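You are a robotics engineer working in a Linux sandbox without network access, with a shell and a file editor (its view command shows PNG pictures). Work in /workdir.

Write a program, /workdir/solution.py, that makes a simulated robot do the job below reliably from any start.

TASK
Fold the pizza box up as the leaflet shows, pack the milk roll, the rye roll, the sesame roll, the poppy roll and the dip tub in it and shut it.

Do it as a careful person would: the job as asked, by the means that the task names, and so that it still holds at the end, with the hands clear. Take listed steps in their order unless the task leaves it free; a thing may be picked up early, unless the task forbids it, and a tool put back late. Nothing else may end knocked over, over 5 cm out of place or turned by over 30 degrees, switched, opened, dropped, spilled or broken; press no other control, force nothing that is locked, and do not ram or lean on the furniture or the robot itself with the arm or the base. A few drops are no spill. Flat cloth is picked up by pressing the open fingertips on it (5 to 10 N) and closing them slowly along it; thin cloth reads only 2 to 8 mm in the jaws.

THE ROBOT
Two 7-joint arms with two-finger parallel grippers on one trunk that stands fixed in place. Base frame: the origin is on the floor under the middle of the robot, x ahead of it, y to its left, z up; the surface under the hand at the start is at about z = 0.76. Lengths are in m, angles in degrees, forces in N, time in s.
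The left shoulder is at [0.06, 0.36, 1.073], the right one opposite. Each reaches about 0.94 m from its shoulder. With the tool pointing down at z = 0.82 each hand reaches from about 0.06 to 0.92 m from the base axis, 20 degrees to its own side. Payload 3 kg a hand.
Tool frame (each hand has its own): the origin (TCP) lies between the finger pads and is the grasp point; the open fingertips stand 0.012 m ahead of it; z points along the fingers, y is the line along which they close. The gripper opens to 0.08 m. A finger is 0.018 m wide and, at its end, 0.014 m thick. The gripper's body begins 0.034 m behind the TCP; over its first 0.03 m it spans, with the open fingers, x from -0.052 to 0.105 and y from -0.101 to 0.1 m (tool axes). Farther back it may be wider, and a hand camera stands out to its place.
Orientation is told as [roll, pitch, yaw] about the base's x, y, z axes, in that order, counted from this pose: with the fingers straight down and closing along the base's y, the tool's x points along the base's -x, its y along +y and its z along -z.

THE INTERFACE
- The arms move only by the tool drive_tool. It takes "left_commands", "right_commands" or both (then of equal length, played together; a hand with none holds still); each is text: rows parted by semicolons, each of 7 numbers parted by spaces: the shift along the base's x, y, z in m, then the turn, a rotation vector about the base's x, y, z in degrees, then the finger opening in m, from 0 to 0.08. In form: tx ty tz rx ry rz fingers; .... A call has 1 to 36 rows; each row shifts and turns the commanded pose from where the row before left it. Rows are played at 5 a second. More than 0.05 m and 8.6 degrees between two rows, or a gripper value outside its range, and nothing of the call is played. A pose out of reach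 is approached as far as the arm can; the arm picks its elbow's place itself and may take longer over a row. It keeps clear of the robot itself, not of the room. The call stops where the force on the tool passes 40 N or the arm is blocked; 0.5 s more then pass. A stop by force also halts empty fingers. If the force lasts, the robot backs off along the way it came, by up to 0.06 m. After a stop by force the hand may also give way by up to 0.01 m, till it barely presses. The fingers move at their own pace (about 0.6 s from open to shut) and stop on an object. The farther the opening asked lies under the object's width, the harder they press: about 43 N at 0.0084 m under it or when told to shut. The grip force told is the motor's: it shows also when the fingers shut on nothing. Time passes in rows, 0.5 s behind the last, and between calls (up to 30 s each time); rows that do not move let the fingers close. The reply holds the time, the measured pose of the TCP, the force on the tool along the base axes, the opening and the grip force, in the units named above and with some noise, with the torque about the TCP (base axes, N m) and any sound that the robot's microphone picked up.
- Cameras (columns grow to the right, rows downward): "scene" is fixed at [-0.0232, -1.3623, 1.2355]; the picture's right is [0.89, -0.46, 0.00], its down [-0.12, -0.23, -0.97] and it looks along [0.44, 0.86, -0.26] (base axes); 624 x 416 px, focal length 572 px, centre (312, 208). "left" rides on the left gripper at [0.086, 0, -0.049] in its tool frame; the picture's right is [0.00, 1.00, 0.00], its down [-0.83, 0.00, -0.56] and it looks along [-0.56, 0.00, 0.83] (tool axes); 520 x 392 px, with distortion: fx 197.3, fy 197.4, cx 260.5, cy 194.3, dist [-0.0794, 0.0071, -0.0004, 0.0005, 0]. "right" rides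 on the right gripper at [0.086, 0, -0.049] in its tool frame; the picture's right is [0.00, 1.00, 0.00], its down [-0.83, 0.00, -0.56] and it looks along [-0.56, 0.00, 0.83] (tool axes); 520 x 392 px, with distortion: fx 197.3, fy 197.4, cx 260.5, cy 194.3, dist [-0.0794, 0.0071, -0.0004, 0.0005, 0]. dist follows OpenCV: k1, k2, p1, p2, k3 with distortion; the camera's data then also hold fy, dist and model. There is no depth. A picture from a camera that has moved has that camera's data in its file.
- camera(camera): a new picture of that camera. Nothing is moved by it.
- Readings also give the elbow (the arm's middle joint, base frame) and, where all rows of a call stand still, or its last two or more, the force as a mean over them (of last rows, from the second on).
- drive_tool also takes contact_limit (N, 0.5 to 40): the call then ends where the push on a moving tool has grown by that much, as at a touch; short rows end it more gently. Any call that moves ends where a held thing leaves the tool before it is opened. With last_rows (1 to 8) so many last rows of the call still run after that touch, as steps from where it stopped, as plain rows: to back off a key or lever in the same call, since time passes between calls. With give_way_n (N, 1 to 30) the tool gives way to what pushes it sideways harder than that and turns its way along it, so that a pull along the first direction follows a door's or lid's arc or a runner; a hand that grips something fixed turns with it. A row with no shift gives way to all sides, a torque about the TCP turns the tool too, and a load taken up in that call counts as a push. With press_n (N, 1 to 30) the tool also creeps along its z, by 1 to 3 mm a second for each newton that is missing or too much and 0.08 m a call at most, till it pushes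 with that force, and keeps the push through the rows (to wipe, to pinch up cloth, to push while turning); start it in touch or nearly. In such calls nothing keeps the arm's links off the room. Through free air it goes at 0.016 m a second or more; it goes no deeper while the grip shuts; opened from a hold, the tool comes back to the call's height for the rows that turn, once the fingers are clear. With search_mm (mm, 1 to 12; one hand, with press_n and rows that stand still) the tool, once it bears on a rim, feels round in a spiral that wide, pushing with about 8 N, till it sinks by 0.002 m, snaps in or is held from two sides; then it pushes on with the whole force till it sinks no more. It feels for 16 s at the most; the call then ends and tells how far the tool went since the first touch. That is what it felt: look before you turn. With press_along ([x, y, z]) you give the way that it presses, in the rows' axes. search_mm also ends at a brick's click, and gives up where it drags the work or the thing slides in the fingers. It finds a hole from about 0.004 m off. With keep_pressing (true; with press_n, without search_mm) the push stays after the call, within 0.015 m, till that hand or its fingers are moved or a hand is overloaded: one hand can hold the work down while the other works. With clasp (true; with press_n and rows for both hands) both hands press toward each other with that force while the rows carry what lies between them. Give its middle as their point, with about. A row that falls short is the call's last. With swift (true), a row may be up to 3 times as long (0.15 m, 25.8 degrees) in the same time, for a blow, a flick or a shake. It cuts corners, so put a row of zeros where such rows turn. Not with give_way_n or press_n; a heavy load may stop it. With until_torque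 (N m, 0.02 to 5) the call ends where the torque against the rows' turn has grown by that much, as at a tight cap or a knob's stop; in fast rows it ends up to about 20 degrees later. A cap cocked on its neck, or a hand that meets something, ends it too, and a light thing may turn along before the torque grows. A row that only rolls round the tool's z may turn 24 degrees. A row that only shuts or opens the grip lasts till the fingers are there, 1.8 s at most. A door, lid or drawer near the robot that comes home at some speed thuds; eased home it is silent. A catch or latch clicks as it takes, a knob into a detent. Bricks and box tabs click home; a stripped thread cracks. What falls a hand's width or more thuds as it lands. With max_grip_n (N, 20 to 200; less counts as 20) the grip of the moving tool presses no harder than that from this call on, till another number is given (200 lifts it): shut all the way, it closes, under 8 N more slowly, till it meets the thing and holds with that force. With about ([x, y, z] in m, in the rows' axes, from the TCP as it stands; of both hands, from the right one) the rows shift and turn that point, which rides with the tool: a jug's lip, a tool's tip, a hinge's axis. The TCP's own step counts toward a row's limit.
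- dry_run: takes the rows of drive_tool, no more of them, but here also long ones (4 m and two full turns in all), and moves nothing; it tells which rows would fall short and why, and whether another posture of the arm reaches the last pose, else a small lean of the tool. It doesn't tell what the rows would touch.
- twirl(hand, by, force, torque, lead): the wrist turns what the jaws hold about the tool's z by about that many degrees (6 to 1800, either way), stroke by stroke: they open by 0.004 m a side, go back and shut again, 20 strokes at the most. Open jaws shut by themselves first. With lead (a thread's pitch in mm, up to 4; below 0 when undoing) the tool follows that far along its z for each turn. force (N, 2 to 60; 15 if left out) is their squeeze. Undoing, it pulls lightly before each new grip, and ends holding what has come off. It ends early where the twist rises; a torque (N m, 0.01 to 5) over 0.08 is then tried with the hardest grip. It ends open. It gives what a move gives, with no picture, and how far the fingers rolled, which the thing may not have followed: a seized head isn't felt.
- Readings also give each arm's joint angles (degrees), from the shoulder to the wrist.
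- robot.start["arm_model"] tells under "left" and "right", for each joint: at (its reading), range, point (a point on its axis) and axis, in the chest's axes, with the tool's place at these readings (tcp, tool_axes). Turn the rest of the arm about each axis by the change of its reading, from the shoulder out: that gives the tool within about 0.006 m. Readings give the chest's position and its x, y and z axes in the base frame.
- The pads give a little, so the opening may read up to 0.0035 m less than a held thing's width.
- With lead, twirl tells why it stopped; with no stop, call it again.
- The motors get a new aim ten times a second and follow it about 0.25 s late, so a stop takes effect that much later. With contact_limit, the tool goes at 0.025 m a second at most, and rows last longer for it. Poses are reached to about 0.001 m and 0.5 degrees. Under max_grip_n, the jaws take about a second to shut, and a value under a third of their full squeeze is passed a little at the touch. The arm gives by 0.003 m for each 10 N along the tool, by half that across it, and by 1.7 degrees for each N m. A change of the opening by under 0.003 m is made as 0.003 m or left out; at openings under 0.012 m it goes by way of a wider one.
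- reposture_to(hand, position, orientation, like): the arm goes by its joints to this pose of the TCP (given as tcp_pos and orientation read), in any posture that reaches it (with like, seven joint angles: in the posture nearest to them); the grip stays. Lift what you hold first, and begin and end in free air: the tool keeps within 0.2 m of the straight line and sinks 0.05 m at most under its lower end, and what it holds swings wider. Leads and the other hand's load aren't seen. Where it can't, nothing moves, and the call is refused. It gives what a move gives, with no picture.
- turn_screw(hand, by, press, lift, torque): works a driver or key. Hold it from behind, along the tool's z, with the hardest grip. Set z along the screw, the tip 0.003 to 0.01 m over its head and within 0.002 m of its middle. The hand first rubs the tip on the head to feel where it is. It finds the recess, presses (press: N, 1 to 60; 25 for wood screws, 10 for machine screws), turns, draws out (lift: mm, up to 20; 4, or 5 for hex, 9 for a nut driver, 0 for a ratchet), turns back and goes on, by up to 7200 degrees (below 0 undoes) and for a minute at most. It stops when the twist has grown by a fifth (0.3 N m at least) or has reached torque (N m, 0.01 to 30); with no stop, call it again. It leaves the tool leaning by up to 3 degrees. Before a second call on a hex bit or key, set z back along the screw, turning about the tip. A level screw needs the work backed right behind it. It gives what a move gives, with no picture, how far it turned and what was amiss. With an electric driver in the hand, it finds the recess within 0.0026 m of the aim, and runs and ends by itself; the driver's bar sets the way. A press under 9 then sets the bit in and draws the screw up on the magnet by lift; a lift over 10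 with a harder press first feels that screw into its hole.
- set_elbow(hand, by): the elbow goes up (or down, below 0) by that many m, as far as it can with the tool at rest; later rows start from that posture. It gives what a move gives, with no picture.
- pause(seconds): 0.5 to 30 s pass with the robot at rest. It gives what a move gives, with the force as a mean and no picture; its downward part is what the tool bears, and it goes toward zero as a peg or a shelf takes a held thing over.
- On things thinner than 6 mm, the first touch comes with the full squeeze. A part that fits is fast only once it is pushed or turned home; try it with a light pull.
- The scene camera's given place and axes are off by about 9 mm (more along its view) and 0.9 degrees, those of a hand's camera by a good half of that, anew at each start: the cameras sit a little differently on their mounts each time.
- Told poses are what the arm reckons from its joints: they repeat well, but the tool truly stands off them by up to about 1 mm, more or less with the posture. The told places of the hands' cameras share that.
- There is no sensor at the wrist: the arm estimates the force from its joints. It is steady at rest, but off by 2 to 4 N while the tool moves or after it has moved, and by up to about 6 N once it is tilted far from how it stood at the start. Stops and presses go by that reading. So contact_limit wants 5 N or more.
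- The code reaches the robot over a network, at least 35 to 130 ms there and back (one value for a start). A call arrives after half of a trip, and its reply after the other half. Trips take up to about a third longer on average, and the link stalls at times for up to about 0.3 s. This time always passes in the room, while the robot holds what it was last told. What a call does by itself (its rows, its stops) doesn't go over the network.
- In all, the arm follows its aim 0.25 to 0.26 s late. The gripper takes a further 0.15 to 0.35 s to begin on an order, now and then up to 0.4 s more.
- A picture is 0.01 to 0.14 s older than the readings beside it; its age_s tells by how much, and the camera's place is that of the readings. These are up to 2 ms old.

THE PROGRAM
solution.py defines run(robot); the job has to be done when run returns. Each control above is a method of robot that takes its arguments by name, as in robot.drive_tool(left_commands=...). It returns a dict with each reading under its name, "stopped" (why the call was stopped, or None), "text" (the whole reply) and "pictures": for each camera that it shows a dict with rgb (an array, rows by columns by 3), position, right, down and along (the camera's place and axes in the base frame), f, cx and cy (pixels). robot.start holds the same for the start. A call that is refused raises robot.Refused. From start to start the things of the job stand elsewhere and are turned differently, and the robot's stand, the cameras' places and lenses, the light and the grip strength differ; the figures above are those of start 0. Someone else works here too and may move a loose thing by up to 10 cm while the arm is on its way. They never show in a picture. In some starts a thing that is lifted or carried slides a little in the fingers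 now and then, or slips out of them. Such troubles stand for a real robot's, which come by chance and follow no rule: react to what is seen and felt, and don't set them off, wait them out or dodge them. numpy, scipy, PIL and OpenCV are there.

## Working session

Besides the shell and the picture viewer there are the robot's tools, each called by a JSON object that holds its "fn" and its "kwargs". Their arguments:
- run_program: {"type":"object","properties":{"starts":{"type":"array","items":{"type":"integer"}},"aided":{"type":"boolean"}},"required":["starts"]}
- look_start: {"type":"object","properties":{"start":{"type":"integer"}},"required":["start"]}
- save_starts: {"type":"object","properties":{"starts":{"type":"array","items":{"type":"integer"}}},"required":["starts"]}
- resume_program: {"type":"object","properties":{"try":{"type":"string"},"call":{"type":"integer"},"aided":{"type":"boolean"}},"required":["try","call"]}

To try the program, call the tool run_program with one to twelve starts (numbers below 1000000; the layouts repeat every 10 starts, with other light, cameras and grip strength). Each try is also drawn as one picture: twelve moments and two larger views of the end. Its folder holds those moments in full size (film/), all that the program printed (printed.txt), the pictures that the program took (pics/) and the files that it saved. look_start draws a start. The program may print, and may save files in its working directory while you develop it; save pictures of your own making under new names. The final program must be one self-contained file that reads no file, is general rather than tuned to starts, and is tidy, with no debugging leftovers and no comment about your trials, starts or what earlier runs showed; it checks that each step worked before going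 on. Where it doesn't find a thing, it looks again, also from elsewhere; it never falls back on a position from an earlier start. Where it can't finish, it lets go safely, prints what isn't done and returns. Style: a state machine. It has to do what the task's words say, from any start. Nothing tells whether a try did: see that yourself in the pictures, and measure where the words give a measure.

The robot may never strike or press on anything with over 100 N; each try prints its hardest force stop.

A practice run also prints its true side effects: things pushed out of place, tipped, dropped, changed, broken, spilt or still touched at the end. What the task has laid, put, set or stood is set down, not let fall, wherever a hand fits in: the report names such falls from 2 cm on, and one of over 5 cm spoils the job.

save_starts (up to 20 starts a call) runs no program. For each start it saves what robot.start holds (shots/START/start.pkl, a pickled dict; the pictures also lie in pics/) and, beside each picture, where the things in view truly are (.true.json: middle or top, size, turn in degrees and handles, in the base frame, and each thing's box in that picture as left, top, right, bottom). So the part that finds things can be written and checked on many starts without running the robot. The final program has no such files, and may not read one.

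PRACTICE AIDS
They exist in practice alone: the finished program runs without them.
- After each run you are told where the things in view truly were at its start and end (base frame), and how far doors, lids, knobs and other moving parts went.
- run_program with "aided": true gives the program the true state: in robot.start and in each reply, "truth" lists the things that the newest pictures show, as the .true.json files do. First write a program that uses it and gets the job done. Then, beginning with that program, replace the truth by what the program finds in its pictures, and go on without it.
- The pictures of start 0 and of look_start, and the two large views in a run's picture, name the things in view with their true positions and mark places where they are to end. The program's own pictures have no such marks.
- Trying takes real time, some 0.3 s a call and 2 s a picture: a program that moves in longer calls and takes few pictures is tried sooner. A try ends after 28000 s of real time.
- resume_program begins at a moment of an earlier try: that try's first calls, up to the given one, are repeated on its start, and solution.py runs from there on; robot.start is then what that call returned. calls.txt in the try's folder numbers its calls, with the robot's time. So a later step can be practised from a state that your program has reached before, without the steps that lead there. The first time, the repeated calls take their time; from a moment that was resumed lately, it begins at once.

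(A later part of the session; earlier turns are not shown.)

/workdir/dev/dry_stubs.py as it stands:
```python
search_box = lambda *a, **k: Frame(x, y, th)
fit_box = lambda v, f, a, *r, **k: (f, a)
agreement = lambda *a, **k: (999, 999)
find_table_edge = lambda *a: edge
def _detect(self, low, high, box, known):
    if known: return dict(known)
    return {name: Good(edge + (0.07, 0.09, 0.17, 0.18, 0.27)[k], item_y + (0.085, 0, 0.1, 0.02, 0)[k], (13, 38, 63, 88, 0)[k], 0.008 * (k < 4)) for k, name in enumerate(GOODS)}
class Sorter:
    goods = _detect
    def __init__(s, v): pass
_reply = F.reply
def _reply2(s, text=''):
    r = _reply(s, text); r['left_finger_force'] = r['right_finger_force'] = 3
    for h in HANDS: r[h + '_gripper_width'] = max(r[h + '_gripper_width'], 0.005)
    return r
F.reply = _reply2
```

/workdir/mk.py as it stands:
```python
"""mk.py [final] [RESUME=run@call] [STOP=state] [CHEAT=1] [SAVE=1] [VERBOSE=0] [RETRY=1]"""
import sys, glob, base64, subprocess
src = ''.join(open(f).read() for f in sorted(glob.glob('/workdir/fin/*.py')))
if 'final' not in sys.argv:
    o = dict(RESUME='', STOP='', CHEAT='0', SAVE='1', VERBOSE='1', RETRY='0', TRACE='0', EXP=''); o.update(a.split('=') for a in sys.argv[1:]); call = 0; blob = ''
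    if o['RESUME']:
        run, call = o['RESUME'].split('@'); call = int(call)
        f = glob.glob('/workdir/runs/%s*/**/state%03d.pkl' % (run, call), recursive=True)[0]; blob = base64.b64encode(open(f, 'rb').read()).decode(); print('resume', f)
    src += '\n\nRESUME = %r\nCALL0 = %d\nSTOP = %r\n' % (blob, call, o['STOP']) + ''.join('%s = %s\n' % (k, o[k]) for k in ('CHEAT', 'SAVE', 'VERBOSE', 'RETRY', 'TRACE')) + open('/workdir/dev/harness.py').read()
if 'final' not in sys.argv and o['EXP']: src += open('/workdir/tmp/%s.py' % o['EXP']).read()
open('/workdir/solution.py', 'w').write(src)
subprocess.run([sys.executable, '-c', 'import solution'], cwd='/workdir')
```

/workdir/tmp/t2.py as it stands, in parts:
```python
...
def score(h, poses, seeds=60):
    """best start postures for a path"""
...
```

```bash
cd /workdir; for s in 20 22 23 24 25 26 27 28 29; do echo == $s; grep -E "feel|stayed|moved|see .* lies" runs/082_start$s/log.txt | sed -E 's/ [0-9.]+\/[-0-9.]+ [0-9.]+\/[-0-9.]+ [0-9.]+\/[-0-9.]+ [0-9.]+\/[-0-9.]+ [0-9.]+\/[-0-9.]+ =/ =/; s/see [0-9]+ //; s/\[[^]]*\] yaw.*lies/lies/; s/ +/ /g' | tr '\n' ';' | cut -c1-900; echo; done
```

```text
== 20
 feel 50.5 50.0/0.1 = 0.08; feel 48.9 49.0/0.2 = 0.45; feel 47.3 47.3/1.1 = 0.68; milk roll lies [1. 0.] tilt 0; feel 50.5 51.7/5.6 = 5.78; rye roll lies [-1. -0.] tilt 0; feel 50.5 50.7/0.1 = 0.15; feel 48.9 48.6/0.1 = 0.08; feel 47.3 46.2/2.2 = 1.55; sesame roll lies [ 2. -0.] tilt 0; feel 50.5 50.0/0.0 = 0.00; feel 48.9 49.0/0.3 = 0.23; feel 47.3 47.3/0.7 = 0.82; poppy roll lies [ 0. -1.] tilt 0; feel 50.5 51.7/17.7 = 17.70; dip tub lies [ 1. -0.] tilt 0;

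== 22
 feel 50.5 50.5/0.1 = 0.05; feel 48.9 48.6/0.4 = 0.45; feel 47.3 46.7/0.7 = 1.20; milk roll lies [1. 1.] tilt 0; feel 50.5 52.4/4.1 = 3.83; rye roll lies [1. 1.] tilt 0; feel 50.5 50.0/0.0 = 0.10; feel 48.9 50.2/0.0 = 0.08; feel 47.3 47.5/1.1 = 0.57; feel 45.7 45.9/1.4 = 1.50; sesame roll lies [-0. 0.] tilt 0; feel 50.5 51.0/0.0 = 0.08; feel 48.9 49.1/0.0 = 0.50; feel 47.3 47.5/1.0 = 0.85; poppy roll lies [-0. -1.] tilt 0; feel 50.5 51.8/17.4 = 17.73; dip tub lies [0. 1.] tilt 0;

== 23
 feel 50.5 50.9/0.2 = 0.03; feel 48.9 49.0/0.3 = 0.42; feel 47.3 47.1/0.8 = 0.73; milk roll lies [0. 0.] tilt 0; feel 50.5 50.2/0.1 = 0.05; feel 48.9 47.9/4.2 = 4.30; rye roll lies [-2. -1.] tilt 0; feel 50.5 50.9/0.0 = 0.05; feel 48.9 49.0/0.2 = 0.40; feel 47.3 47.5/1.2 = 0.87; sesame roll lies [0. 0.] tilt 0; moved poppy roll [-87. 36.] 0.008 hand z 0.12; feel 50.5 50.5/1.0 = 1.27; poppy roll lies [-1. -1.] tilt 0; feel 50.5 51.3/18.7 = 18.70; dip tub lies [-1. -1.] tilt 0;

== 24
 feel 50.5 51.0/0.0 = 0.08; feel 48.9 50.1/0.1 = 0.08; feel 47.3 47.3/0.4 = 0.78; milk roll lies [-0. 0.] tilt 0; feel 50.5 51.8/4.0 = 4.52; rye roll lies [-0. 1.] tilt 0; feel 50.5 51.0/0.1 = 0.05; feel 48.9 49.0/0.5 = 0.38; feel 47.3 47.3/0.7 = 0.70; sesame roll lies [ 0. -1.] tilt 0; feel 50.5 50.1/0.0 = 0.05; feel 48.9 50.1/0.0 = 0.15; feel 47.3 47.6/1.2 = 0.85; ! stayed behind 382 poppy roll; feel 47.3 47.0/0.0 = 0.05; feel 50.5 50.1/0.1 = 0.08; feel 48.9 50.1/0.2 = 0.10; feel 47.3 47.3/0.4 = 0.70; poppy roll lies [0. 1.] tilt 0; feel 50.5 51.8/18.3 = 18.40; dip tub lies [-1. 1.] tilt 0;

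== 25
 feel 50.5 50.0/0.2 = 0.05; feel 48.9 50.0/0.1 = 0.12; feel 47.3 46.6/1.4 = 1.15; milk roll lies [1. 1.] tilt 0; feel 50.5 49.2/21.1 = 21.57; rye roll lies [ 1. -1.] tilt 0; feel 50.5 50.0/0.0 = 0.05; feel 48.9 50.0/0.0 = 0.08; feel 47.3 46.6/1.1 = 1.25; sesame roll lies [-0. 0.] tilt 0; feel 50.5 50.7/0.0 = 0.12; feel 48.9 48.8/0.3 = 0.45; feel 47.3 42.9/7.9 = 0.85; poppy roll lies [ 0. -0.] tilt 0; feel 50.5 51.4/18.5 = 18.50; dip tub lies [-0. -0.] tilt 0;

== 26
 feel 50.5 50.0/0.0 = 0.10; feel 48.9 49.2/0.4 = 0.20; feel 47.3 47.4/1.2 = 1.00; milk roll lies [1. 0.] tilt 0; feel 50.5 51.4/6.4 = 6.38; rye roll lies [1. 3.] tilt 0; feel 50.5 50.0/0.0 = 0.05; feel 48.9 49.2/0.7 = 0.28; feel 47.3 47.4/1.3 = 0.60; feel 45.7 45.5/1.4 = 1.58; sesame roll lies [-1. 1.] tilt 0; feel 50.5 50.7/0.0 = 0.08; feel 48.9 48.5/0.3 = 0.47; feel 47.3 47.7/0.6 = 0.70; poppy roll lies [0. 0.] tilt 0; feel 50.5 51.4/19.5 = 19.75; dip tub lies [-2. -0.] tilt 0;

== 27
 ! refused 253 turn_back reposture_to left it found no way there; nothing moved [[61.3, 20.3, -19.5, 107.6, 8.0, 53.5, -51.7], [-99.6, 40.7, 100.7, 139.7, -47.7, 60.0, -56.8]]; feel 50.5 49.9/0.1 = 0.03; feel 48.9 49.3/0.1 = 0.15; feel 47.3 46.4/1.3 = 1.35; milk roll lies [-1. 0.] tilt 0; feel 50.5 51.8/6.5 = 5.90; rye roll lies [-0. -1.] tilt 0; feel 50.5 50.6/0.1 = 0.05; feel 48.9 48.6/0.5 = 0.62; feel 47.3 46.1/0.9 = 0.95; sesame roll lies [ 0. -0.] tilt 0; feel 50.5 49.9/0.1 = 0.08; feel 48.9 49.0/0.0 = 0.47; feel 47.3 47.4/1.2 = 0.78; ! stayed behind 379 poppy roll; feel 47.3 47.0/0.1 = 0.08; feel 50.5 50.2/0.0 = 0.03; feel 48.9 49.9/0.0 = 0.30; feel 47.3 46.1/1.0 = 1.30; poppy roll lies [-0. -3.] tilt 0; moved dip tub [-10. -79.] 0.0 hand z 0.05; moved dip tub [-10. -79.] 0.0 hand z 0.09; feel 50.5 51.8/17.6 = 17.67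; dip tub lies [-1. -0.] tilt 0;

== 28
 feel 50.5 49.9/0.0 = 0.03; feel 48.9 48.8/0.1 = 0.12; feel 47.3 46.4/1.3 = 0.90; milk roll lies [ 0. -1.] tilt 0; feel 50.5 51.5/6.3 = 6.23; rye roll lies [-0. -0.] tilt 0; feel 50.5 49.9/0.0 = 0.10; feel 48.9 49.1/0.5 = 0.25; feel 47.3 47.6/1.8 = 0.82; sesame roll lies [1. 1.] tilt 0; feel 50.5 49.9/0.2 = 0.05; feel 48.9 49.1/0.6 = 0.35; feel 47.3 47.2/0.6 = 0.53; feel 45.7 45.6/0.8 = 1.60; poppy roll lies [-1. -3.] tilt 0; feel 50.5 51.5/21.0 = 21.12; dip tub lies [-1. -2.] tilt 0;

== 29
 feel 50.5 49.9/0.1 = 0.05; feel 48.9 49.9/0.1 = 0.08; feel 47.3 47.4/1.3 = 1.28; milk roll lies [-0. -0.] tilt 0; feel 50.5 51.8/5.6 = 5.15; rye roll lies [1. 3.] tilt 0; feel 50.5 50.6/0.1 = 0.03; feel 48.9 48.6/0.4 = 0.30; feel 47.3 47.4/1.2 = 0.90; sesame roll lies [ 1. -0.] tilt 0; feel 50.5 49.9/0.1 = 0.08; feel 48.9 49.3/0.4 = 0.20; feel 47.3 46.7/1.3 = 1.60; ! stayed behind 384 poppy roll; feel 47.3 46.4/0.0 = 0.03; feel 50.5 50.2/0.2 = 0.08; feel 48.9 49.9/0.1 = 0.10; feel 47.3 47.4/0.7 = 0.57; feel 45.7 45.8/0.7 = 1.75; poppy roll lies [-0. -1.] tilt 0; feel 50.5 51.2/17.0 = 16.90; dip tub lies [ 1. -0.] tilt 0;
```

```bash
cd /workdir; grep -h "feel" runs/0[67]*/log.txt | awk '{print $2, $3, $NF}' | awk '{split($2,a,"/"); if (a[2]>6.9 || $3>6.9) print}' | sort | uniq -c | sort -k2 | awk '$3 !~ /^5[12]/ || $4 < 14' | head -40
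```

```text
      1 0.04570000000000001 0.0455 True
      1 0.04570000000000001 0.0456 True
      1 0.04570000000000001 0.0459 True
      1 0.04730000000000001 0.0462 True
      1 0.04730000000000001 0.0469 True
      1 0.04730000000000001 0.047 True
      2 0.04730000000000001 0.0472 True
      1 0.04730000000000001 0.0473 False
      1 0.04730000000000001 0.0473 True
      1 0.04730000000000001 0.0475 False
      1 0.04730000000000001 0.0476 False
      2 0.04730000000000001 0.0476 True
      3 0.048900000000000006 0.0488 False
      1 0.048900000000000006 0.0491 False
      1 0.048900000000000006 0.0491 True
      1 0.048900000000000006 0.0492 False
      1 0.048900000000000006 0.0498 False
      2 0.048900000000000006 0.0499 False
      3 0.048900000000000006 0.0501 False
      4 0.0505 0.0499 False
      3 0.0505 0.0501 False
      1 0.0505 0.0502 False
      1 0.0505 0.0505 False
      1 0.0505 0.0507 False
      1 0.0505 0.0508 False
      1 0.0505 0.051 False
      3 0.0505 0.0515 True
      2 0.0505 0.0518 True
      1 0.0505 0.0521 True
```

```bash
cd /workdir
cat dev/dry.py; python mk.py RETRY=1 VERBOSE=0
```

```text
"""Kinematic dry run of the job on the layouts."""
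import sys, glob, io, contextlib; sys.path.insert(0, '/workdir/dev')
import fake, kin, pickle
exec(''.join(open(f).read() for f in sorted(glob.glob('/workdir/fin/*.py'))))
LAY = [(.604,-.255,2,.4,.03),(.627,-.153,-15,.4,.11),(.549,-.22,23,.35,.085),(.608,-.288,9,.4,.062),(.563,-.32,16,.4,-.012),(.717,-.247,4,.5,.09),(.552,-.187,-30,.35,.14),(.586,-.151,9.3,.4,.129),(.614,-.148,5,.4,.132),(.676,-.15,15,.5,.117)]
class V:
    rgb = None
    def sample(s, *a): return np.ones((1, 11, 3))
    def project(s, p): return np.zeros((11, 2))
class Dry(Job):
    def view(self, hand): return V()
    def locate(self, views): pass
    def calibrate(self, hand, views): self.mounts[hand][0] = 1e-9
class F(fake.Fake):
    def reply(s, text=''): return fake.Fake.reply(s, 'click')
exec(open('/workdir/dev/dry_stubs.py').read())
import os
exec(os.environ.get('SET', ''))
for i in map(int, sys.argv[1]):
    x, y, th, edge, item_y = LAY[i]; s = pickle.load(open(f'/workdir/shots/{i}/start.pkl', 'rb'))
    r = F(edge, {h: s[h + '_joint angles'] for h in HANDS}); r.trace = os.environ.get('TRACE', ''); r.verbose = len(sys.argv) > 2; job = Dry(r); state = job.survey; print('== layout', i)
    again = [a.split('>') for a in os.environ.get('AGAIN', '').split()]
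    while state:
        name = state.__name__; state = state(); o = io.StringIO()
        if again and name == again[0][0]: state = getattr(job, again.pop(0)[1]); job.recover(); print('again', state.__name__)
        with contextlib.redirect_stdout(o): r.report(name)
        if len(sys.argv) > 2 or not o.getvalue().strip().endswith('|'): print(o.getvalue().strip())
    print('time', r.t)
```

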